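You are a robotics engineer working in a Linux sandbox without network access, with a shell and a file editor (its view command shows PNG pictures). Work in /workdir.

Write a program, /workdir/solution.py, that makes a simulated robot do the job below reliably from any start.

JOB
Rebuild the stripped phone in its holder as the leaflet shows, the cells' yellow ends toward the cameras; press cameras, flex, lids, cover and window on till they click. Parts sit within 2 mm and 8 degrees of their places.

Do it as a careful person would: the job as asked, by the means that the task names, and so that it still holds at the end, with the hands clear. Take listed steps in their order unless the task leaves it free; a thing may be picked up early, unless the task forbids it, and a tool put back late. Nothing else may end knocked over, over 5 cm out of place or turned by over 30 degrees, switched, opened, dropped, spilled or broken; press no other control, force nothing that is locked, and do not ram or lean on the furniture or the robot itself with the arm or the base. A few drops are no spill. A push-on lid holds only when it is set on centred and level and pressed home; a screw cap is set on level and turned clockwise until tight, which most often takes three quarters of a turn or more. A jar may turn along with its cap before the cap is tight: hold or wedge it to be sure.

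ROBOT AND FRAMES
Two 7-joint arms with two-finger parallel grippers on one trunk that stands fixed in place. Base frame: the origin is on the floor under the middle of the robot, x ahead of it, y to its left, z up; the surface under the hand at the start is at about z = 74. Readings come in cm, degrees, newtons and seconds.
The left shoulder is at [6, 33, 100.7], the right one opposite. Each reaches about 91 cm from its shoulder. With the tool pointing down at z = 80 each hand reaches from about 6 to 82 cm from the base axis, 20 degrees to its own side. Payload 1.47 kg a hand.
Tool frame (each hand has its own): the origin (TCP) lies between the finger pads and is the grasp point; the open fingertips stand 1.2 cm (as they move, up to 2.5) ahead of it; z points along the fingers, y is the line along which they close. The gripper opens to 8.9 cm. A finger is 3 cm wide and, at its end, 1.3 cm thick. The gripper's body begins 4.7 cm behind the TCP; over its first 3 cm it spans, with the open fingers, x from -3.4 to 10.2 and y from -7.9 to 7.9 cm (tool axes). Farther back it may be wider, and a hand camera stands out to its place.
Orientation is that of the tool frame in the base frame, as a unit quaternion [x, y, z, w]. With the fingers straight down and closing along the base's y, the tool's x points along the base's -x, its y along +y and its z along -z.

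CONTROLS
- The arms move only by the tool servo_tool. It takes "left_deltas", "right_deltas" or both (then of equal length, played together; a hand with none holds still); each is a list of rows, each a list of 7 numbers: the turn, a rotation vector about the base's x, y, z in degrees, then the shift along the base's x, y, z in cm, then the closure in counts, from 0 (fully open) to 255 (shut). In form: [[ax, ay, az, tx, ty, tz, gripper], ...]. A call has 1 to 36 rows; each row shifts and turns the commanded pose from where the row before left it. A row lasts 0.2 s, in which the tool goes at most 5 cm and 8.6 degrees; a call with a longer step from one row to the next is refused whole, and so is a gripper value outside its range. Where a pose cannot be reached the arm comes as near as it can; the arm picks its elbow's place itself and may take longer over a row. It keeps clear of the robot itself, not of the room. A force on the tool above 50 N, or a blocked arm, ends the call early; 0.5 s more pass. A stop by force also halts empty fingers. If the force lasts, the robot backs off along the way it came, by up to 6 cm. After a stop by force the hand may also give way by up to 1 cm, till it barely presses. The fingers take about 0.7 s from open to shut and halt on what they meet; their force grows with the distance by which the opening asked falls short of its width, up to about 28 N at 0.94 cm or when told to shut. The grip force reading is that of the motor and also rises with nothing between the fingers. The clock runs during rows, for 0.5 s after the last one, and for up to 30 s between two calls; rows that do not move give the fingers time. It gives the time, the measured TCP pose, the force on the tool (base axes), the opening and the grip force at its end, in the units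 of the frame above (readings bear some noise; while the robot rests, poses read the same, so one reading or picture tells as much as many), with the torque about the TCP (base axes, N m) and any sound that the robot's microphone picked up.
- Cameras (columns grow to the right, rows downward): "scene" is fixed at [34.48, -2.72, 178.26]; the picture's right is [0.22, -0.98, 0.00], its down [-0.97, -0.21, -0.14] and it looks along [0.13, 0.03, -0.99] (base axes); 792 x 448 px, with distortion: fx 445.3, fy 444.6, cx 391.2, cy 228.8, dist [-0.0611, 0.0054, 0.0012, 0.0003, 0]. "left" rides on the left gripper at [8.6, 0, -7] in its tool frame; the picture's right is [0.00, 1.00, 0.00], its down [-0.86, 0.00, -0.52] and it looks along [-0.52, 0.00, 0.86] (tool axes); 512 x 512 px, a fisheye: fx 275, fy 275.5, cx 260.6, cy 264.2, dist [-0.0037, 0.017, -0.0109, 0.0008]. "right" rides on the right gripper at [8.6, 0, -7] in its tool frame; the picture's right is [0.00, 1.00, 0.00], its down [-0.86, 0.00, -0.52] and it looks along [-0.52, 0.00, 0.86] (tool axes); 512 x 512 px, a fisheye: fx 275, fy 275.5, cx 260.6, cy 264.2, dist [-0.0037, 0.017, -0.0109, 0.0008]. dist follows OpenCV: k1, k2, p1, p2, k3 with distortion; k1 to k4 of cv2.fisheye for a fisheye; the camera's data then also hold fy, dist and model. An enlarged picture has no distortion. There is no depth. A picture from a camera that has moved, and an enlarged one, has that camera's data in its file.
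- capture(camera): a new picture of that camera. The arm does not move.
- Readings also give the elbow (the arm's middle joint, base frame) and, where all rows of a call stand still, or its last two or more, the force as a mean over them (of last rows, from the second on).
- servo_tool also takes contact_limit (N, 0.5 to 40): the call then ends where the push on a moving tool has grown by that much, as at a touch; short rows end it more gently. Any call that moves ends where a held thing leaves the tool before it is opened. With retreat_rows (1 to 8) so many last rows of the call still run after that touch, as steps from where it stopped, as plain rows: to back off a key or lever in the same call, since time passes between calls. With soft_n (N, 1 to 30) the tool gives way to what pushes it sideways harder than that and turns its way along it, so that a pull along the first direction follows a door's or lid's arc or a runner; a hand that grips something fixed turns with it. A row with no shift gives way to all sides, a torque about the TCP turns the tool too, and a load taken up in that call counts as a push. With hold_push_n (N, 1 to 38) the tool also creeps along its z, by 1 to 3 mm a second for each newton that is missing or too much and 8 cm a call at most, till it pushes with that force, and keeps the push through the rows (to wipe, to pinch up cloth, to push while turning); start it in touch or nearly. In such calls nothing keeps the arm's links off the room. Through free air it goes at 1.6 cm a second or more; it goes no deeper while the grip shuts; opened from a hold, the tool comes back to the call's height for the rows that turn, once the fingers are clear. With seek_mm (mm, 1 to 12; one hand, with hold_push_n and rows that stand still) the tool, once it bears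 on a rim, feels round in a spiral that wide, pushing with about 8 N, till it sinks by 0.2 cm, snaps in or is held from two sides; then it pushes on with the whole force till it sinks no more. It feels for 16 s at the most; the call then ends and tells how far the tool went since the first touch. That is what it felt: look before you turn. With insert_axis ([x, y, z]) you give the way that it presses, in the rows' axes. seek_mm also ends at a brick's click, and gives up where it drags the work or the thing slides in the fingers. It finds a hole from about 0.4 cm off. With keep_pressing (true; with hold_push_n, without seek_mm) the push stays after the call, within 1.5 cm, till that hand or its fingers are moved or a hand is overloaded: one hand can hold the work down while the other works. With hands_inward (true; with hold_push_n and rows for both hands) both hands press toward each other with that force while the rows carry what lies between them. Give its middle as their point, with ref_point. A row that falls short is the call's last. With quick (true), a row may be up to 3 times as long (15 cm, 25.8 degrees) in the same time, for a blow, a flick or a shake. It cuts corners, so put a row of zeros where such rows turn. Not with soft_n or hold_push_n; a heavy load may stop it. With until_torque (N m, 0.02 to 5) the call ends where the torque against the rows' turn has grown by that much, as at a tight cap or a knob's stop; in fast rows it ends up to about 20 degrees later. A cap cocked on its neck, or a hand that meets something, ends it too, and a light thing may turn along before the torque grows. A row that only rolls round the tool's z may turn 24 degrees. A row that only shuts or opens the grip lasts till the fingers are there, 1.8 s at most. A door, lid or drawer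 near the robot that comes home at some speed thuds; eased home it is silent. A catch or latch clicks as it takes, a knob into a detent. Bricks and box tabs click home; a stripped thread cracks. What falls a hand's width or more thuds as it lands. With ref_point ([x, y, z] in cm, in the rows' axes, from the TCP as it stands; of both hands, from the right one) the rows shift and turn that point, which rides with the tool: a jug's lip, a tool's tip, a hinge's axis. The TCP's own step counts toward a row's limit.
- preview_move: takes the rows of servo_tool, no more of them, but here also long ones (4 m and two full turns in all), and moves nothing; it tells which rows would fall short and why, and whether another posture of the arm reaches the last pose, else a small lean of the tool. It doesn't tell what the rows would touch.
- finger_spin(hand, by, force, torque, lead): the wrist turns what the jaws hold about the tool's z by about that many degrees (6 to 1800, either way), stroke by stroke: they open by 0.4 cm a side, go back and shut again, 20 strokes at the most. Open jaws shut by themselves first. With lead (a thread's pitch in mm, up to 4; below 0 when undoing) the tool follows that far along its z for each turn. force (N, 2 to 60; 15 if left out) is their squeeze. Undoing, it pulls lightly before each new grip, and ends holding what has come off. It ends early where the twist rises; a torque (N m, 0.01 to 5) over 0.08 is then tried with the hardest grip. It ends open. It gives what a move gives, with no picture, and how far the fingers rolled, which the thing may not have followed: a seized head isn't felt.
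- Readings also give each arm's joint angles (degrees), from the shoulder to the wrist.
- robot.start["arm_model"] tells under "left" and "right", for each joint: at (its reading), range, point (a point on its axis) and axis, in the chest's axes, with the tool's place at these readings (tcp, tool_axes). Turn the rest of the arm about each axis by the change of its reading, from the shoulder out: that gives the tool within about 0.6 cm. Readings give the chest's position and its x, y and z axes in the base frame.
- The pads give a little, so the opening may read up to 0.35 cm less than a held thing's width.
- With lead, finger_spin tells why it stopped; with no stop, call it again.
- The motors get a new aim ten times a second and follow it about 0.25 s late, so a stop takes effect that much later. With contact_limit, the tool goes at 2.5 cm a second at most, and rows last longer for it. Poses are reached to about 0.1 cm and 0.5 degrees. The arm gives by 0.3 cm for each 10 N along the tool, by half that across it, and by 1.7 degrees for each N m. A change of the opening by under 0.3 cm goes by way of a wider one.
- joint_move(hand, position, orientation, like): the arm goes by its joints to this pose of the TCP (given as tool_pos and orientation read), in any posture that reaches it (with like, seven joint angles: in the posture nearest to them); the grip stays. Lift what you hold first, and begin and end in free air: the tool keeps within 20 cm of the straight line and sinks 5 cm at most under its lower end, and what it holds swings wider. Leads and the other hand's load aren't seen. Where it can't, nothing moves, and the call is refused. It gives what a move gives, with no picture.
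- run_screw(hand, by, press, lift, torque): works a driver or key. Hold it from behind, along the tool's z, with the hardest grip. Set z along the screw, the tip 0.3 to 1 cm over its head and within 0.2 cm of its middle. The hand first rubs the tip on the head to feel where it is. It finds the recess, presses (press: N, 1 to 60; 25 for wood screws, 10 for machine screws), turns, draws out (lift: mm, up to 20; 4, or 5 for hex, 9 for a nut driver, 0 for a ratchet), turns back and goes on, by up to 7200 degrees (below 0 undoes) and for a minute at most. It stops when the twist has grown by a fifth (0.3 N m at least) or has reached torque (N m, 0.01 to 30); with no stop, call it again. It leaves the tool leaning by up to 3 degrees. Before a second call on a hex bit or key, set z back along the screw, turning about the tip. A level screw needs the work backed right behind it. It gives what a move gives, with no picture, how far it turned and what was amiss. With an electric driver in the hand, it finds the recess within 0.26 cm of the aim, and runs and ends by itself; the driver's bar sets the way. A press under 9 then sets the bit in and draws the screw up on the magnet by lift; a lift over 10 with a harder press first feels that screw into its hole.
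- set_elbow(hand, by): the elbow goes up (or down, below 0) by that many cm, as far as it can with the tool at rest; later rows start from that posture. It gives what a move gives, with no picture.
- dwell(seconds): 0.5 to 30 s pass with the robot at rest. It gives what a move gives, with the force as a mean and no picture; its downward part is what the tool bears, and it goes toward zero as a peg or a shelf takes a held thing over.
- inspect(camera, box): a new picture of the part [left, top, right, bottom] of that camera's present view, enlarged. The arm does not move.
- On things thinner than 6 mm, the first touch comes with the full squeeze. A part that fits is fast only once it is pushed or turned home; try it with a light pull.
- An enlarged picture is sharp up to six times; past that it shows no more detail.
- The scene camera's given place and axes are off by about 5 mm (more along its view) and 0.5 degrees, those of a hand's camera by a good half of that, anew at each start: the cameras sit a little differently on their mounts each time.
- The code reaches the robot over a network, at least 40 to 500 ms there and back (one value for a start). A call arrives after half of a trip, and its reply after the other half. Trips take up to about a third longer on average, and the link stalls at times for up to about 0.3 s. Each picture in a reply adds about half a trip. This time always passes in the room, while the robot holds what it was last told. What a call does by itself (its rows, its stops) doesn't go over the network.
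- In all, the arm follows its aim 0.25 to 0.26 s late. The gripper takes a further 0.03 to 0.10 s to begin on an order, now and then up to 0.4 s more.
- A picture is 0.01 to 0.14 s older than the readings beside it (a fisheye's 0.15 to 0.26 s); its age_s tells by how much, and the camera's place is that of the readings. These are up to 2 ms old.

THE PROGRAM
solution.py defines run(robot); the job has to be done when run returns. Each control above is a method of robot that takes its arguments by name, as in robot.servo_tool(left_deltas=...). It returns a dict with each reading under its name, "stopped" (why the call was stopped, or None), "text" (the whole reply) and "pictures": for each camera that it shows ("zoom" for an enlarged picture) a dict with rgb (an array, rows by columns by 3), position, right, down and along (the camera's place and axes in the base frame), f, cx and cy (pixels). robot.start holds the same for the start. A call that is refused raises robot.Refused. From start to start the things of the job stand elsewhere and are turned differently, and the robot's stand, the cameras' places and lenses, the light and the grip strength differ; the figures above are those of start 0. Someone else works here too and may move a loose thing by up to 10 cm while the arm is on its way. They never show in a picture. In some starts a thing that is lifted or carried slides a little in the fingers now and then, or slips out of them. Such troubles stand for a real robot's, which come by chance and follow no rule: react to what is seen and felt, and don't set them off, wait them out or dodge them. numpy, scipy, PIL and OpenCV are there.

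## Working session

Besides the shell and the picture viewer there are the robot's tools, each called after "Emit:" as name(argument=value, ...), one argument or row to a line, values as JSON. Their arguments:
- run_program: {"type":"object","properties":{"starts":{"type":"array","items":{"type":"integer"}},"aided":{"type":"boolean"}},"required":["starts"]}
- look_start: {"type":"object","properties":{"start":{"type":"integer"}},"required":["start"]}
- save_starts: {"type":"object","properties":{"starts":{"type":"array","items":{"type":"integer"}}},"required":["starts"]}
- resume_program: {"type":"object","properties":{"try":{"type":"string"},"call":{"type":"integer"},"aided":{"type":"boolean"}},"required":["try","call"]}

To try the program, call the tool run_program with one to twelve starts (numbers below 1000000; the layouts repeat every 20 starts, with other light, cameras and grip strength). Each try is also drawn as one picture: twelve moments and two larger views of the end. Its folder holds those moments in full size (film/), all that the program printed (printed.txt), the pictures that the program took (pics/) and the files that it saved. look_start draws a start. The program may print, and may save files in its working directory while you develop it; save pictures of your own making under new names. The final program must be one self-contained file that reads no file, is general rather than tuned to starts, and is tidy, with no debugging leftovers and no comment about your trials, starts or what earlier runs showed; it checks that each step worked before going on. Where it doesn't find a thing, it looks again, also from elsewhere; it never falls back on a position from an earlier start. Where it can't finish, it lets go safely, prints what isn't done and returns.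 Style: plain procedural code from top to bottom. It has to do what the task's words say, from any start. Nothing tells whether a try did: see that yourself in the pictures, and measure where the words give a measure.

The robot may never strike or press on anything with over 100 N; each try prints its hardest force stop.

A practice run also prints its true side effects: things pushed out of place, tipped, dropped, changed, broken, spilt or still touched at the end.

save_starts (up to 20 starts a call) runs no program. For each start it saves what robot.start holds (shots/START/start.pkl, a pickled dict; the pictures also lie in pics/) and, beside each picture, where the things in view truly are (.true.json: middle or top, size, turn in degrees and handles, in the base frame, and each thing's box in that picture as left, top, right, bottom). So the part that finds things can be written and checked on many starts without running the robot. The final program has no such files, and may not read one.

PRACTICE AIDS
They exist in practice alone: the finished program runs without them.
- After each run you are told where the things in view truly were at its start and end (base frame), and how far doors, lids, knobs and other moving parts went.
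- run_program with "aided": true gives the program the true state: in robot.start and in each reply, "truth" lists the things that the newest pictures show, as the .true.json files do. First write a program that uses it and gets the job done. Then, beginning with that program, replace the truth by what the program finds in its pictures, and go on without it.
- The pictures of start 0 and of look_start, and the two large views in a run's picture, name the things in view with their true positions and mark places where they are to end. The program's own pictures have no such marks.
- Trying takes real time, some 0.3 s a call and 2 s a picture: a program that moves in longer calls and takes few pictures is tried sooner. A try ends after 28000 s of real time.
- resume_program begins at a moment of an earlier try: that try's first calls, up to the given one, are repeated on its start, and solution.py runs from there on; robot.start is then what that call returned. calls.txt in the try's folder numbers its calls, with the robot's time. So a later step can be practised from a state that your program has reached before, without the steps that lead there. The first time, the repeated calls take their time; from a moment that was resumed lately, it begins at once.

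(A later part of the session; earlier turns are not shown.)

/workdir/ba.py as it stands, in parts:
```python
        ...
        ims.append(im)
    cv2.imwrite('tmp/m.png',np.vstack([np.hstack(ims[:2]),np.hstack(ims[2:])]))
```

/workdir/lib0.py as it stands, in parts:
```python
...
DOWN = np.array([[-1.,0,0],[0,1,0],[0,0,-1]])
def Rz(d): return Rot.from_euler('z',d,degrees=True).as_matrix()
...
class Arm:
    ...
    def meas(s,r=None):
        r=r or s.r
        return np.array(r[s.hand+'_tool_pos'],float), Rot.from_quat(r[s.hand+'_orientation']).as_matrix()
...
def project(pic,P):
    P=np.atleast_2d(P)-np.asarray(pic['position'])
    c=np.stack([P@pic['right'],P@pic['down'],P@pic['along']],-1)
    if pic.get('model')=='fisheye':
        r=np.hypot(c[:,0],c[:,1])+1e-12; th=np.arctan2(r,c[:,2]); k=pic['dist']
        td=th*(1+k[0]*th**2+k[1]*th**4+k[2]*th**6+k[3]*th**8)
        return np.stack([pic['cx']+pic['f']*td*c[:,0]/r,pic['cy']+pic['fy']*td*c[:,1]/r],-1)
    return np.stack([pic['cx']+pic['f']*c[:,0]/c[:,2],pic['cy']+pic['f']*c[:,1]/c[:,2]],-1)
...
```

```bash
cd /workdir; python3 -c "
import pickle,numpy as np
np.set_printoptions(precision=1,suppress=True,linewidth=200)
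for e in pickle.load(open('runs/010_start4/log.pkl','rb')):
    h=e['hand']; r=e['r']; t=e['tag'] if isinstance(e['tag'],str) else e['tag']['name']
    if h=='right' or 'holder' in t: print(h,t[:8],e['cmd'],np.array(r[h+'_tool_pos'])-e['cmd'],r[h+'_joint angles'],r[h+'_elbow'],(r['stopped'] or '')[:50])
"
```

```text
right holder [43.2 -6.7 84. ] [0.1 0.  0.1] [65.6, 9.3, -30.6, 129.9, 7.0, 42.1, -130.1] [12.06, -25.67, 128.82] 
right fingerL [ 40. -23.  90.] [-0.   0.1 -0. ] [56.5, -22.0, -39.0, 145.8, -17.0, 52.8, -129.9] [4.55, -40.76, 129.43] 
right fingerR [ 40. -23.  90.] [-0.   0.1 -0. ] [56.5, -22.0, -39.0, 145.8, -17.0, 52.8, -129.9] [4.55, -40.76, 129.43] 
right earpiece [ 40.5 -14.   80. ] [0.1 0.1 0.1] [66.8, 4.8, -37.6, 144.2, 5.5, 32.2, -135.4] [11.53, -28.21, 129.6] 
right main boa [ 47.4 -18.   80. ] [0. 0. 0.] [57.1, 13.9, -36.8, 134.0, 14.4, 35.7, -150.6] [14.91, -25.46, 128.1] 
right usb boar [ 26.  -14.2  80. ] [ 0.1 -0.   0. ] [65.9, -20.3, -27.2, 167.4, -17.4, 31.9, -104.9] [5.84, -39.17, 129.84] 
right vibratio [ 33.5 -20.7  80. ] [ 0.2 -0.  -0. ] [59.5, -15.6, -39.5, 161.9, -18.8, 31.6, -122.8] [6.86, -38.21, 130.01] 
right flex bri [ 59. -17.  82.] [-0.1  0.1 -0.1] [49.2, 31.7, -36.4, 106.5, 24.2, 49.9, -159.2] [20.76, -20.86, 123.36] 
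right speaker  [ 52.8 -21.2  80. ] [-0.1  0.2  0. ] [53.8, 22.2, -40.2, 124.7, 22.4, 40.1, -161.7] [17.72, -23.34, 126.18] 
right teal bac [ 35.  -33.3  87. ] [ 2.7  2.2 -1.2] [44.9, -25.9, -43.0, 155.5, -24.7, 46.6, -138.0] [2.02, -42.06, 128.69] stopped in row 7 (right hand): the arm was blocked
right camera w [ 35.3 -16.3  80. ] [ 2.7  2.3 -1.3] [65.2, 3.0, -34.1, 149.0, 2.7, 28.6, -131.7] [11.23, -28.98, 129.84] 
right holder [36.8 -9.7 84. ] [ 2.9  2.1 -1.3] [74.3, 5.4, -37.0, 137.3, 5.1, 39.0, -37.2] [10.83, -27.22, 129.46] 
right earpiece [ 39.3 -14.6  80. ] [ 2.7  1.9 -1.3] [67.5, 11.3, -36.7, 139.8, 12.4, 32.2, -50.0] [12.66, -25.14, 128.2] 
right main boa [ 46.2 -18.6  80. ] [ 2.8  2.2 -1.1] [58.7, 19.7, -37.3, 129.6, 19.6, 36.6, -63.7] [15.76, -23.02, 126.94] 
right usb boar [ 24.8 -14.8  80. ] [ 2.6  2.  -1. ] [74.5, -13.3, -34.4, 163.4, -15.8, 29.0, -15.9] [8.29, -36.4, 130.29] 
right vibratio [ 32.3 -21.3  80. ] [ 2.8  2.2 -1.2] [68.8, -8.4, -45.8, 158.5, -13.1, 28.5, -35.7] [9.26, -35.09, 130.26] 
right flex bri [ 57.8 -17.6  82. ] [ 3.   2.2 -1.2] [48.7, 37.1, -36.3, 100.6, 26.7, 51.7, -69.8] [22.33, -19.4, 121.65] 
right speaker  [ 51.6 -21.8  80. ] [ 2.7  2.2 -1.2] [53.8, 27.8, -39.6, 119.7, 26.3, 41.6, -73.5] [18.74, -21.16, 124.7] 
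right teal bac [ 31.2 -35.1  87. ] [ 6.   4.7 -2.8] [50.0, -25.5, -47.7, 156.9, -27.6, 44.5, -45.2] [3.12, -42.7, 128.66] stopped in row 7 (right hand): the arm was blocked
right camera w [ 34.1 -16.9  80. ] [ 6.2  4.6 -2.7] [70.9, 11.7, -38.0, 143.1, 14.5, 28.8, -50.0] [12.41, -24.46, 128.34] 
right holder [33.8 -3.3 84. ] [ 6.   4.7 -2.6] [92.4, 23.6, -48.6, 123.5, 26.4, 43.8, 45.4] [9.54, -17.83, 126.05] 
right fingerL [ 40. -23.  90.] [ 6.2  4.8 -2.8] [88.9, -0.2, -68.9, 133.6, 0.1, 46.9, 38.8] [10.61, -31.43, 129.74] 
right fingerR [ 40. -23.  90.] [ 6.2  4.8 -2.8] [88.9, -0.2, -68.9, 133.6, 0.1, 46.9, 38.8] [10.61, -31.43, 129.74] 
right earpiece [ 38.7 -13.4  80. ] [ 6.2  4.6 -2.5] [80.7, 26.3, -48.3, 129.1, 33.8, 37.6, 26.6] [12.33, -17.68, 125.33] 
right main boa [ 45.6 -17.4  80. ] [ 6.1  4.8 -2.5] [68.6, 33.3, -46.4, 119.2, 36.3, 42.9, 17.8] [16.45, -16.46, 123.24] 
right usb boar [ 24.2 -13.6  80. ] [21.4  2.  -2.3] [81.1, 24.4, -50.9, 132.7, 32.1, 34.2, 27.9] [12.39, -18.8, 126.01] stopped in row 4 (right hand): the force on the to
right vibratio [ 31.7 -20.1  80. ] [21.3  1.9 -2.4] [63.8, 30.7, -46.7, 122.8, 34.8, 38.9, 15.0] [17.47, -18.55, 123.93] 
right flex bri [ 57.2 -16.4  82. ] [10.5  0.5 -3.2] [44.2, 51.6, -39.8, 82.8, 35.7, 56.9, 17.7] [26.76, -17.71, 115.62] stopped in row 5 (right hand): the force on the to
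right speaker  [ 51.  -20.6  80. ] [10.5  0.5 -3.1] [49.4, 42.2, -41.0, 103.9, 36.0, 46.2, 12.0] [23.6, -17.73, 119.82] 
right teal bac [ 29.4 -31.3  87. ] [10.7  0.8 -3.6] [58.0, -20.8, -56.0, 153.9, -28.5, 39.5, 47.1] [5.5, -41.76, 128.81] stopped in row 7 (right hand): the arm was blocked
right camera w [ 33.5 -15.7  80. ] [10.8  0.8 -3.6] [72.7, 18.9, -44.1, 139.3, 25.9, 27.6, 28.5] [13.56, -21.49, 127.3] 
right holder [40.2 -0.3 84. ] [10.9  0.9 -3.6] [81.3, 44.6, -53.3, 101.5, 40.0, 57.4, 123.1] [13.77, -10.93, 119.28] 
right earpiece [ 39.9 -12.8  80. ] [10.7  0.9 -3.6] [77.8, 39.7, -54.4, 119.0, 43.4, 46.1, 107.6] [14.6, -13.49, 121.45] 
right main boa [ 46.8 -16.8  80. ] [10.8  0.7 -3.4] [64.6, 46.4, -52.3, 107.0, 44.3, 51.4, 101.7] [19.94, -13.48, 118.45] 
right usb boar [ 25.4 -13.   80. ] [10.6  0.9 -3.5] [111.0, 22.8, -70.5, 146.7, 38.7, 33.4, 118.6] [6.09, -19.22, 127.06] 
right vibratio [ 32.9 -19.5  80. ] [10.7  0.9 -3.5] [88.7, 27.8, -63.6, 139.4, 41.1, 36.4, 103.2] [11.1, -17.53, 125.6] 
right flex bri [ 58.4 -15.8  82. ] [ 9.8  0.9 -3.5] [47.4, 59.0, -47.4, 75.4, 41.1, 64.1, 108.7] [27.02, -15.8, 112.82] 
right speaker  [ 52.2 -20.   80. ] [10.8  1.  -3.5] [53.8, 51.5, -49.3, 95.5, 43.5, 55.4, 99.9] [24.03, -15.27, 116.03] 
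right teal bac [ 33.2 -29.5  87. ] [10.7  0.9 -3.5] [105.7, 21.3, -97.3, 143.4, 28.1, 43.8, 97.7] [8.44, -21.74, 128.13] 
right camera w [ 34.7 -15.1  80. ] [10.8  0.9 -3.4] [86.1, 31.8, -58.7, 131.8, 41.5, 39.9, 107.8] [11.9, -15.61, 124.34] 
left holder [43.2 -3.3 84. ] [-0.1 -0.1 -0.1] [45.7, 18.7, -1.2, 115.2, 0.2, 46.1, -115.6] [16.12, 22.76, 126.67] 
left holder [36.8 -0.3 84. ] [-0.3 -0.3  0.2] [51.3, 7.9, -3.6, 130.2, 0.9, 42.1, -23.1] [12.23, 25.84, 128.76] 
left holder [33.8 -6.7 84. ] [-0.3 -0.3  0.2] [57.1, 12.9, -1.7, 123.1, 0.8, 44.0, 74.8] [12.44, 23.41, 128.03] 
left holder [40.2 -9.7 84. ] [-0.2 -0.4  0.1] [57.1, 23.6, -5.9, 107.5, 3.1, 49.3, 159.5] [15.45, 19.46, 125.55] 
```

View /workdir/runs/010_start4/film.png

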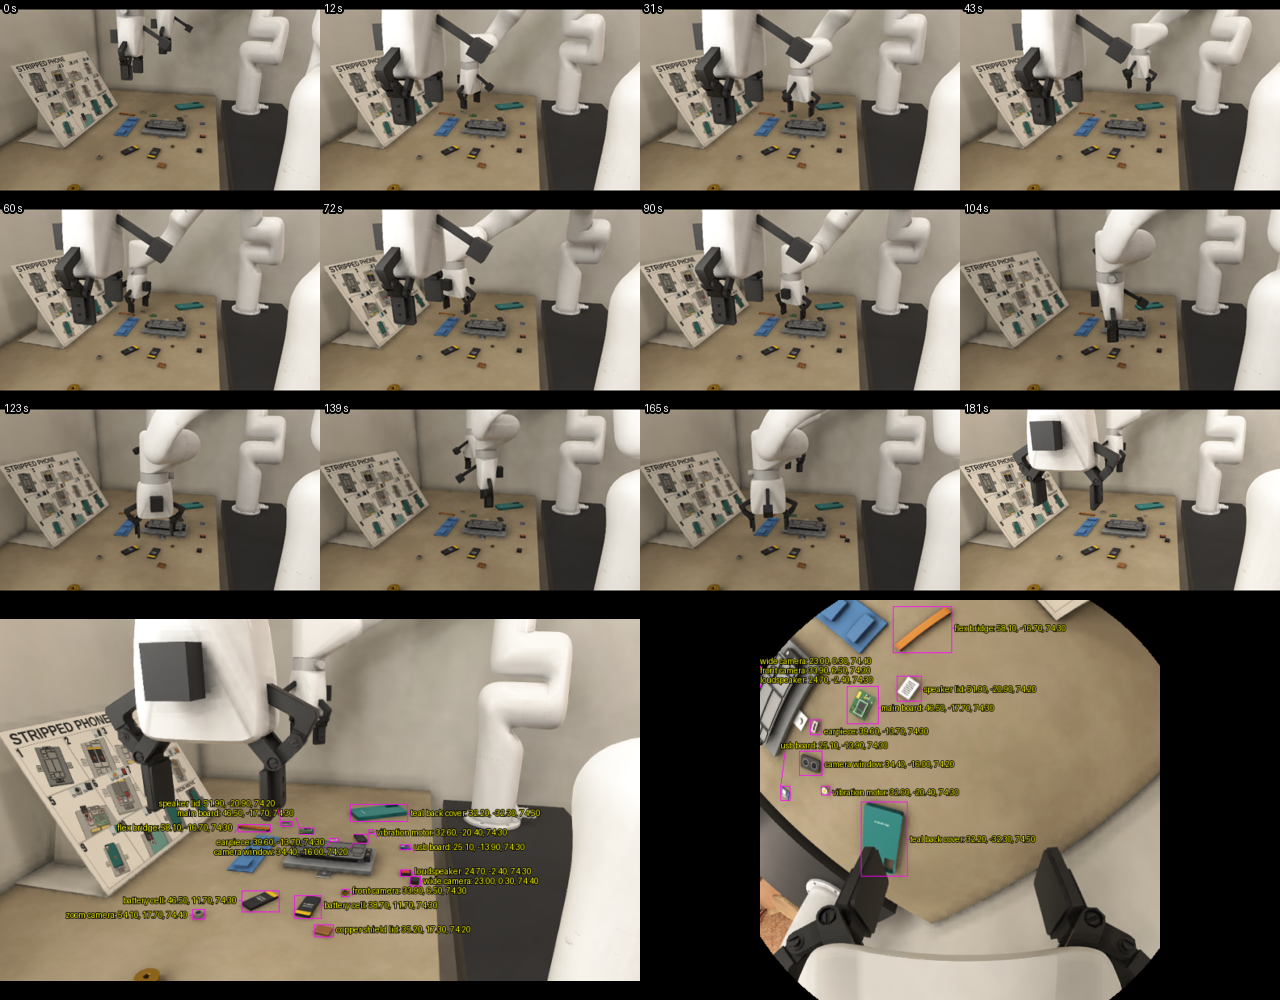

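```bash
cd /workdir
cat >> lib0.py <<'EOF'
def posture(hand,p,yaw):
    s=1 if hand=='right' else -1
    d=np.array(p[:2])-[6,-33*s]; az=np.degrees(np.arctan2(d[1],d[0]))
    r=np.hypot(*d)-7.6; z=p[2]+24.7-100.65; L1,L2=29.77,35.12; D=np.hypot(r,z)
    a=np.degrees(np.arccos(np.clip((L1*L1+D*D-L2*L2)/(2*L1*D),-1,1))); b=np.degrees(np.arccos(np.clip((L1*L1+L2*L2-D*D)/(2*L1*L2),-1,1)))
    j2=np.degrees(np.arctan2(r,z))-a-10.16; j4=180-b+22.91
    j7=(s*(az-yaw))%360-180
    return [s*az,j2,0,j4,0,180-j2-j4,j7]
def jm(A,p,yaw):
    R=Rz(yaw)@DOWN; q=posture(A.hand,p,yaw)
    A.r=A.robot.joint_move(hand=A.hand,position=[float(v) for v in p],orientation=Rot.from_matrix(R).as_quat().tolist(),like=[float(v) for v in q])
    A.p=np.array(p,float); A.R=R; A.yaw=yaw
    if A.r['stopped']: print('STOP',A.r['stopped']); A.p,A.R=A.meas()
    return q
EOF
cat > ex6.py <<'EOF'
def run(robot):
    np.set_printoptions(precision=2,suppress=True,linewidth=200)
    r=robot.start
    log=[]
    T=[t for t in robot.start['truth'] if t['name'] not in('end guide','parts rest','thumb nut')]
    arms=dict(right=Arm(robot,'right',r),left=Arm(robot,'left',r))
    jm(arms['left'],[40,40,105],90)
    print(arms['left'].r['text'])
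    def shot(hand,tag,box):
        A=arms[hand]
        pic=robot.inspect(camera=hand,box=[int(b) for b in box])['pictures']['zoom']
        log.append(dict(tag=tag,hand=hand,cmd=A.p.copy(),R=A.R.copy(),r={k:v for k,v in A.r.items() if k not in('pictures','truth')},pic=pic))
    def go(A,p,yaw):
        t=A.r['t']
        try: q=jm(A,p,yaw)
        except robot.Refused as e: print('REFUSED',p,yaw,e); return False
        pm,R=A.meas()
        print(A.p,yaw,'dt %.1f'%(A.r['t']-t),pm-A.p,Rot.from_matrix(R@A.R.T).as_rotvec(degrees=True),np.array(A.r[A.hand+'_joint angles'])-q, 'LEANT' if 'leant' in A.r['text'] else '')
        return True
    for hand,sg in (('right',-1),):
        A=arms[hand]
        for k in range(4):
            yaw=sg*(30+k*85)
            f=Rz(yaw)@[1,0,0]
            go(A,np.array([38.5,-5,84])+f*5,yaw); shot(hand,'holder',[130,40,390,300])
            if k in (0,2):
                go(A,[40,-5+sg*18,90],yaw); shot(hand,'fingerL',[100,290,190,380]); shot(hand,'fingerR',[335,290,425,380])
            for t in T:
                c=np.array(t['centre'])
                if (c[1]>-5)!=(hand=='left'): continue
                big=max(t['size'])
                h=0 if big<5 else (2 if big<8 else 7)
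                if not go(A,np.r_[c[:2],80+h]+f*(1.0 if big<8 else 3),yaw): continue
                cp=A.p-f*8.6+[0,0,7]; al=f*.5175-np.array([0,0,.8557])
                pic=dict(position=cp,along=al,right=Rz(yaw)@[0,1,0],down=f*.8557+[0,0,.5175],f=275,cx=260.6,cy=264.2)
                u=project(pic,c)[0]; half=max(39,big*.58/np.linalg.norm(c-cp)*275)
                shot(hand,t,[u[0]-half,u[1]-half,u[0]+half,u[1]+half])
    pickle.dump(log,open('log.pkl','wb'))
EOF
cat lib0.py ex6.py > solution.py
```

```text
(no output)
```

Emit:
run_program(
  starts=[4],
  aided=true,
)

```text
start 4: the program ran to its end; ended at 83 s after 79 calls; force stops 0; side effects: none; picture: runs/011_start4/film.png
truly, at the start (base frame, cm): battery cell middle [38.7, 11.7, 74.3], turned -6.0 degrees; battery cell middle [46.5, 11.7, 74.3], turned 147.0 degrees; earpiece middle [39.6, -13.7, 74.3], turned -166.0 degrees; main board middle [46.5, -17.7, 74.3], turned -167.0 degrees; usb board middle [25.1, -13.9, 74.3], turned 101.0 degrees; loudspeaker middle [24.7, -2.4, 74.3], turned 93.0 degrees; vibration motor middle [32.6, -20.4, 74.3], turned 69.0 degrees; front camera middle [33.9, 6.5, 74.3], turned -25.0 degrees; wide camera middle [25.3, 7.4, 74.4], turned -4.0 degrees; zoom camera middle [54.1, 17.7, 74.4], turned 175.0 degrees; flex bridge middle [58.1, -16.7, 74.3], turned 84.0 degrees; copper shield lid middle [35.2, 17.3, 74.2], turned -10.0 degrees; speaker lid middle [51.9, -20.9, 74.2], turned -81.0 degrees; teal back cover middle [32.2, -32.3, 74.5], turned 120.0 degrees; camera window middle [34.4, -16.0, 74.2], turned 25.0 degrees; parts rest middle [53.5, -5.0, 74.5], turned -90.0 degrees
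truly, at the end (base frame, cm): battery cell middle [38.7, 11.7, 74.3], turned -6.0 degrees; battery cell middle [46.5, 11.7, 74.3], turned 147.0 degrees; earpiece middle [39.6, -13.7, 74.3], turned -166.0 degrees; main board middle [46.5, -17.7, 74.3], turned -167.0 degrees; usb board middle [25.1, -13.9, 74.3], turned 101.0 degrees; loudspeaker middle [24.7, -2.4, 74.3], turned 93.0 degrees; vibration motor middle [32.6, -20.4, 74.3], turned 69.0 degrees; front camera middle [33.9, 6.5, 74.3], turned -25.0 degrees; wide camera middle [25.3, 7.4, 74.4], turned -4.0 degrees; zoom camera middle [54.1, 17.7, 74.4], turned 175.0 degrees; flex bridge middle [58.1, -16.7, 74.3], turned 84.0 degrees; copper shield lid middle [35.2, 17.3, 74.2], turned -10.0 degrees; speaker lid middle [51.9, -20.9, 74.2], turned -81.0 degrees; teal back cover middle [32.2, -32.3, 74.5], turned 120.0 degrees; camera window middle [34.4, -16.0, 74.2], turned 25.0 degrees; parts rest middle [53.5, -5.0, 74.5], turned -90.0 degrees
0.93 -35.02  87.  ] -115 dt 3.0 [ 0.09  0.03 -0.02] [0.1  0.06 0.09] [ 1.53  0.41 -1.8  -0.13 -1.2  -0.17  0.83] 
[ 33.98 -16.91  80.  ] -115 dt 2.0 [ 0.03  0.09 -0.1 ] [-0.32  0.07  0.09] [-1.81  0.31  2.   -0.32  0.    0.11  0.09] 
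[33.8  -3.29 84.  ] -200 dt 3.2 [-0.02 -0.01  0.05] [-0.23  0.04  0.42] [-16.1    0.21  16.2   -0.14  -0.2    0.13  -0.1 ] 
[ 40. -23.  90.] -200 dt 1.8 [ 0.14 -0.04 -0.14] [ 0.13  0.09 -0.04] [ 0.61  0.16 -0.7   0.02  0.   -0.18 -0.09] 
[ 38.66 -13.36  80.  ] -200 dt 1.9 [-0.   -0.01 -0.05] [-0.32  0.17  0.19] [-8.22  0.4   8.2  -0.31 -0.6   0.21  0.38] 
[ 45.56 -17.36  80.  ] -200 dt 2.2 [-0.02  0.01  0.02] [ 0.11 -0.02  0.08] [-3.97  0.12  4.    0.03 -1.1  -0.05  0.83] 
[ 24.16 -13.56  80.  ] -200 dt 2.5 [ 0.05 -0.03  0.04] [ 0.11 -0.02 -0.04] [-1.35  0.28  1.6  -0.13  1.1  -0.15 -0.85] 
[ 31.66 -20.06  80.  ] -200 dt 2.4 [ 0.01 -0.1   0.  ] [ 0.11 -0.02 -0.04] [ 1.14  0.11 -1.3   0.   -0.7  -0.11  0.54] 
[ 57.16 -16.36  82.  ] -200 dt 2.2 [ 0.02  0.04 -0.05] [ 0.02  0.11 -0.04] [ 0.58  0.32 -0.6  -0.2   0.4   0.09 -0.32] 
[ 50.96 -20.56  80.  ] -200 dt 2.3 [-0.11  0.07 -0.07] [ 0.11 -0.02 -0.04] [ 1.33  0.16 -1.3  -0.07  0.5  -0.09 -0.37] 
[ 29.38 -31.27  87.  ] -200 dt 2.3 [ 0.07 -0.03 -0.02] [ 0.09 -0.13 -0.04] [ 0.38  0.16 -0.5   0.15 -0.4  -0.41  0.28] 
[ 33.46 -15.66  80.  ] -200 dt 2.6 [-0.04 -0.03 -0.04] [ 0.11 -0.02 -0.04] [-5.27  0.04  5.5   0.07  1.5  -0.2  -1.27] 
[39.79 -0.17 84.  ] -285 dt 3.1 [-0.15 -0.05 -0.01] [-0.32  0.04 -0.11] [ 0.53  0.09 -0.5  -0.06  0.    0.17  0.13] 
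[ 39.86 -12.73  80.  ] -285 dt 1.6 [-0.17 -0.18  0.  ] [-0.16  0.02 -0.11] [ 5.6  -0.06 -5.5   0.13  0.6  -0.07 -0.5 ] 
[ 46.76 -16.73  80.  ] -285 dt 2.1 [ 0.    0.15 -0.01] [ 0.    0.   -0.11] [ 1.34  0.06 -1.3   0.09  0.4  -0.05 -0.26] 
[ 25.36 -12.93  80.  ] -285 dt 2.6 [0.08 0.02 0.  ] [ 0.    0.   -0.11] [-2.53  0.3   2.9  -0.22  1.8  -0.18 -1.33] 
[ 32.86 -19.43  80.  ] -285 dt 2.3 [-0.02  0.07 -0.03] [ 0.    0.   -0.11] [ 3.1   0.08 -3.4   0.08 -1.5  -0.15  1.  ] 
[ 58.36 -15.73  82.  ] -285 dt 2.3 [ 0.03 -0.15 -0.07] [-0.07  0.09 -0.11] [ 1.15  0.13 -1.4  -0.08  0.9  -0.05 -0.65] 
[ 52.16 -19.93  80.  ] -285 dt 1.7 [0.09 0.02 0.01] [ 0.16 -0.02  0.05] [ 2.2   0.06 -2.2   0.11  1.1  -0.16 -0.8 ] 
[ 32.98 -29.4   87.  ] -285 dt 2.4 [ 0.   -0.08 -0.03] [0.   0.   0.05] [ 1.3   0.01 -1.4   0.12 -1.   -0.13  0.8 ] 
[ 34.66 -15.03  80.  ] -285 dt 1.6 [-0.01  0.02 -0.03] [-0.23  0.11  0.05] [-2.48  0.28  2.6  -0.02  0.3  -0.07 -0.18]
```

```bash
cd /workdir; cut -c1-200 runs/011_start4/printed.txt | head -70
```

```text
t: 2.1
left_tool_pos: [40.04, 40.13, 104.9]
left_orientation: [0.709, -0.706, 0.0, 0.002]
left_wrist_force: [0.1, 0.2, 0.2]
left_torque: [-0.04, 0.02, 0.02]
left_width: 8.9
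left_finger_force: 0.1
left_joint angles: [-9.4, -25.6, -1.9, 127.9, -0.7, 77.9, -100.8]
left_elbow: [-1.59, 31.92, 129.24]
right_tool_pos: [41.64, -20.29, 102.16]
right_orientation: [-0.001, 1.0, 0.0, 0.0]
right_wrist_force: [0.6, -0.4, 0.5]
right_torque: [0.01, -0.02, 0.01]
right_width: 8.9
right_finger_force: 0.1
right_joint angles: [64.0, -25.0, -37.3, 126.8, -15.5, 74.2, -146.3]
right_elbow: [5.12, -41.97, 129.12]
chest position: [0.01, -0.02, 100.66]
chest axes: [[1.0, 0.0001, 0.0], [-0.0001, 1.0, 0.0], [0.0, 0.0, 1.0]]
[42.83 -7.5  84.  ] -30 dt 3.9 [-0.04 -0.03  0.02] [-0.16  0.28 -0.13] [ 0.    0.29  0.   -0.24  0.    0.14  0.2 ] 
[ 40. -23.  90.] -30 dt 1.8 [0.09 0.07 0.13] [-0.11  0.03 -0.13] [ 3.01  0.06 -2.9  -0.08 -1.2   0.02  1.11] 
[ 40.47 -14.2   80.  ] -30 dt 2.1 [ 0.   -0.02  0.06] [-0.3   0.2  -0.02] [-3.71  0.25  3.8  -0.18 -0.8   0.32  0.79] 
[ 47.37 -18.2   80.  ] -30 dt 1.4 [ 0.09 -0.14 -0.06] [-0.19  0.17 -0.02] [-0.49  0.29  0.4  -0.2  -0.2   0.22  0.11] 
[ 25.97 -14.4   80.  ] -30 dt 2.0 [ 0.04 -0.07  0.02] [-0.14 -0.08 -0.02] [-0.67  0.26  0.8  -0.04  0.2  -0.12  0.03] 
[ 33.47 -20.9   80.  ] -30 dt 1.5 [0.07 0.16 0.03] [0.03 0.11 0.09] [ 1.72  0.13 -1.9  -0.17 -0.8   0.14  0.62] 
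[ 58.97 -17.2   82.  ] -30 dt 2.2 [ 0.07  0.07 -0.05] [-0.3   0.2  -0.13] [ 3.09  0.4  -3.4  -0.41  1.9   0.31 -1.11] 
[ 52.77 -21.4   80.  ] -30 dt 1.6 [-0.11  0.    0.07] [-0.22  0.06 -0.13] [ 1.17  0.04 -1.1   0.09  0.3  -0.12 -0.13] 
[ 34.8 -33.8  87. ] -30 dt 2.1 [-0.01  0.06  0.04] [-0.14 -0.08 -0.13] [ 1.99 -0.   -2.    0.04 -1.5  -0.24  1.19] 
[ 35.27 -16.5   80.  ] -30 dt 1.9 [-0.11  0.09 -0.04] [-0.36 -0.02 -0.02] [-2.31  0.29  2.6  -0.16  0.1   0.07  0.19] 
[36.39 -9.53 84.  ] -115 dt 3.0 [-0.11  0.05  0.01] [ 0.1   0.06 -0.  ] [-3.98  0.04  3.9   0.04  0.8  -0.18 -0.58] 
[ 39.18 -14.61  80.  ] -115 dt 1.3 [-0.01  0.03  0.02] [0.13 0.22 0.09] [ 0.3   0.09 -0.4   0.03  0.6  -0.02 -0.7 ] 
[ 46.08 -18.61  80.  ] -115 dt 1.4 [0.   0.08 0.05] [0.13 0.22 0.09] [ 3.94  0.25 -4.1  -0.18  1.6   0.03 -1.46] 
[ 24.68 -14.81  80.  ] -115 dt 2.5 [ 0.1   0.03 -0.01] [0.1  0.06 0.09] [-0.75  0.29  0.8  -0.03  0.9  -0.26 -0.95] 
[ 32.18 -21.31  80.  ] -115 dt 2.4 [-0.13 -0.03 -0.08] [0.   0.   0.09] [ 0.43  0.26 -0.5   0.07  0.1  -0.33 -0.27] 
[ 57.68 -17.61  82.  ] -115 dt 2.3 [-0.07  0.01  0.02] [0.13 0.22 0.09] [ 0.21  0.12 -0.3  -0.09  0.5   0.18 -0.39] 
[ 51.48 -21.81  80.  ] -115 dt 1.5 [ 0.03 -0.01  0.03] [ 0.16 -0.04 -0.  ] [ 0.67 -0.02 -0.7   0.05  0.7  -0.13 -0.63] 
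[ 30.93 -35.02  87.  ] -115 dt 3.0 [ 0.09  0.03 -0.02] [0.1  0.06 0.09] [ 1.53  0.41 -1.8  -0.13 -1.2  -0.17  0.83] 
[ 33.98 -16.91  80.  ] -115 dt 2.0 [ 0.03  0.09 -0.1 ] [-0.32  0.07  0.09] [-1.81  0.31  2.   -0.32  0.    0.11  0.09] 
[33.8  -3.29 84.  ] -200 dt 3.2 [-0.02 -0.01  0.05] [-0.23  0.04  0.42] [-16.1    0.21  16.2   -0.14  -0.2    0.13  -0.1 ] 
[ 40. -23.  90.] -200 dt 1.8 [ 0.14 -0.04 -0.14] [ 0.13  0.09 -0.04] [ 0.61  0.16 -0.7   0.02  0.   -0.18 -0.09] 
[ 38.66 -13.36  80.  ] -200 dt 1.9 [-0.   -0.01 -0.05] [-0.32  0.17  0.19] [-8.22  0.4   8.2  -0.31 -0.6   0.21  0.38] 
[ 45.56 -17.36  80.  ] -200 dt 2.2 [-0.02  0.01  0.02] [ 0.11 -0.02  0.08] [-3.97  0.12  4.    0.03 -1.1  -0.05  0.83] 
[ 24.16 -13.56  80.  ] -200 dt 2.5 [ 0.05 -0.03  0.04] [ 0.11 -0.02 -0.04] [-1.35  0.28  1.6  -0.13  1.1  -0.15 -0.85] 
[ 31.66 -20.06  80.  ] -200 dt 2.4 [ 0.01 -0.1   0.  ] [ 0.11 -0.02 -0.04] [ 1.14  0.11 -1.3   0.   -0.7  -0.11  0.54] 
[ 57.16 -16.36  82.  ] -200 dt 2.2 [ 0.02  0.04 -0.05] [ 0.02  0.11 -0.04] [ 0.58  0.32 -0.6  -0.2   0.4   0.09 -0.32] 
[ 50.96 -20.56  80.  ] -200 dt 2.3 [-0.11  0.07 -0.07] [ 0.11 -0.02 -0.04] [ 1.33  0.16 -1.3  -0.07  0.5  -0.09 -0.37] 
[ 29.38 -31.27  87.  ] -200 dt 2.3 [ 0.07 -0.03 -0.02] [ 0.09 -0.13 -0.04] [ 0.38  0.16 -0.5   0.15 -0.4  -0.41  0.28] 
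[ 33.46 -15.66  80.  ] -200 dt 2.6 [-0.04 -0.03 -0.04] [ 0.11 -0.02 -0.04] [-5.27  0.04  5.5   0.07  1.5  -0.2  -1.27] 
[39.79 -0.17 84.  ] -285 dt 3.1 [-0.15 -0.05 -0.01] [-0.32  0.04 -0.11] [ 0.53  0.09 -0.5  -0.06  0.    0.17  0.13] 
[ 39.86 -12.73  80.  ] -285 dt 1.6 [-0.17 -0.18  0.  ] [-0.16  0.02 -0.11] [ 5.6  -0.06 -5.5   0.13  0.6  -0.07 -0.5 ] 
[ 46.76 -16.73  80.  ] -285 dt 2.1 [ 0.    0.15 -0.01] [ 0.    0.   -0.11] [ 1.34  0.06 -1.3   0.09  0.4  -0.05 -0.26] 
[ 25.36 -12.93  80.  ] -285 dt 2.6 [0.08 0.02 0.  ] [ 0.    0.   -0.11] [-2.53  0.3   2.9  -0.22  1.8  -0.18 -1.33] 
[ 32.86 -19.43  80.  ] -285 dt 2.3 [-0.02  0.07 -0.03] [ 0.    0.   -0.11] [ 3.1   0.08 -3.4   0.08 -1.5  -0.15  1.  ] 
[ 58.36 -15.73  82.  ] -285 dt 2.3 [ 0.03 -0.15 -0.07] [-0.07  0.09 -0.11] [ 1.15  0.13 -1.4  -0.08  0.9  -0.05 -0.65] 
[ 52.16 -19.93  80.  ] -285 dt 1.7 [0.09 0.02 0.01] [ 0.16 -0.02  0.05] [ 2.2   0.06 -2.2   0.11  1.1  -0.16 -0.8 ] 
[ 32.98 -29.4   87.  ] -285 dt 2.4 [ 0.   -0.08 -0.03] [0.   0.   0.05] [ 1.3   0.01 -1.4   0.12 -1.   -0.13  0.8 ] 
[ 34.66 -15.03  80.  ] -285 dt 1.6 [-0.01  0.02 -0.03] [-0.23  0.11  0.05] [-2.48  0.28  2.6  -0.02  0.3  -0.07 -0.18] 
```

```bash
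cd /workdir; mkdir -p src; cat > rough.py <<'EOF'
import pickle,numpy as np,cv2
from lib0 import *
log=[e for e in pickle.load(open('runs/010_start4/log.pkl','rb')) if e['hand']=='left']+pickle.load(open('runs/011_start4/log.pkl','rb'))
pickle.dump(log,open('tmp/parts4.pkl','wb'))
by={}
for e in log:
    if not isinstance(e['tag'],str): by.setdefault(e['tag']['name'],[]).append(e)
print({k:len(v) for k,v in by.items()})
def top(e,z,half,n=380):
    t=e['tag']; R=Rz(t['yaw']+90); a=np.linspace(half,-half,n)
    X,Y=np.meshgrid(a,a,indexing='ij'); P=np.stack([X,Y,X*0],-1)@R.T+[t['centre'][0],t['centre'][1],74+z]
    u=project(e['pic'],P.reshape(-1,3)).reshape(X.shape+(2,)).astype('f4')
    im=cv2.remap(e['pic']['rgb'][...,::-1].copy(),u[...,0],u[...,1],cv2.INTER_LINEAR)
    cv2.putText(im,'%s half %.1f z %.2f'%(t['name'][:9],half,z),(3,14),0,.45,(0,255,255),1)
    return im
L=[('battery cell',.55,3.2),('earpiece',.5,1.2),('main board',.1,2),('main board',.55,2),('usb board',.1,1.4),('usb board',.55,1.4),('loudspeaker',.5,1.4),('vibration motor',.5,1.0),
('front camera',.5,.9),('wide camera',.7,1.2),('zoom camera',.7,1.0),('flex bridge',.55,4.2),('copper shield lid',.45,1.6),('speaker lid',.4,1.6),('teal back cover',1.,7),('camera window',.4,2.4)]
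ims=[top(by[n][0],z,h) for n,z,h in L]
cv2.imwrite('tmp/m.png',np.vstack([np.hstack(ims[i:i+4]) for i in range(0,16,4)]))
EOF
python3 rough.py
```

```text
{'battery cell': 8, 'loudspeaker': 4, 'front camera': 4, 'wide camera': 4, 'zoom camera': 4, 'copper shield lid': 4, 'earpiece': 4, 'main board': 4, 'usb board': 4, 'vibration motor': 4, 'flex bridge': 4, 'speaker lid': 4, 'teal back cover': 4, 'camera window': 4}
```

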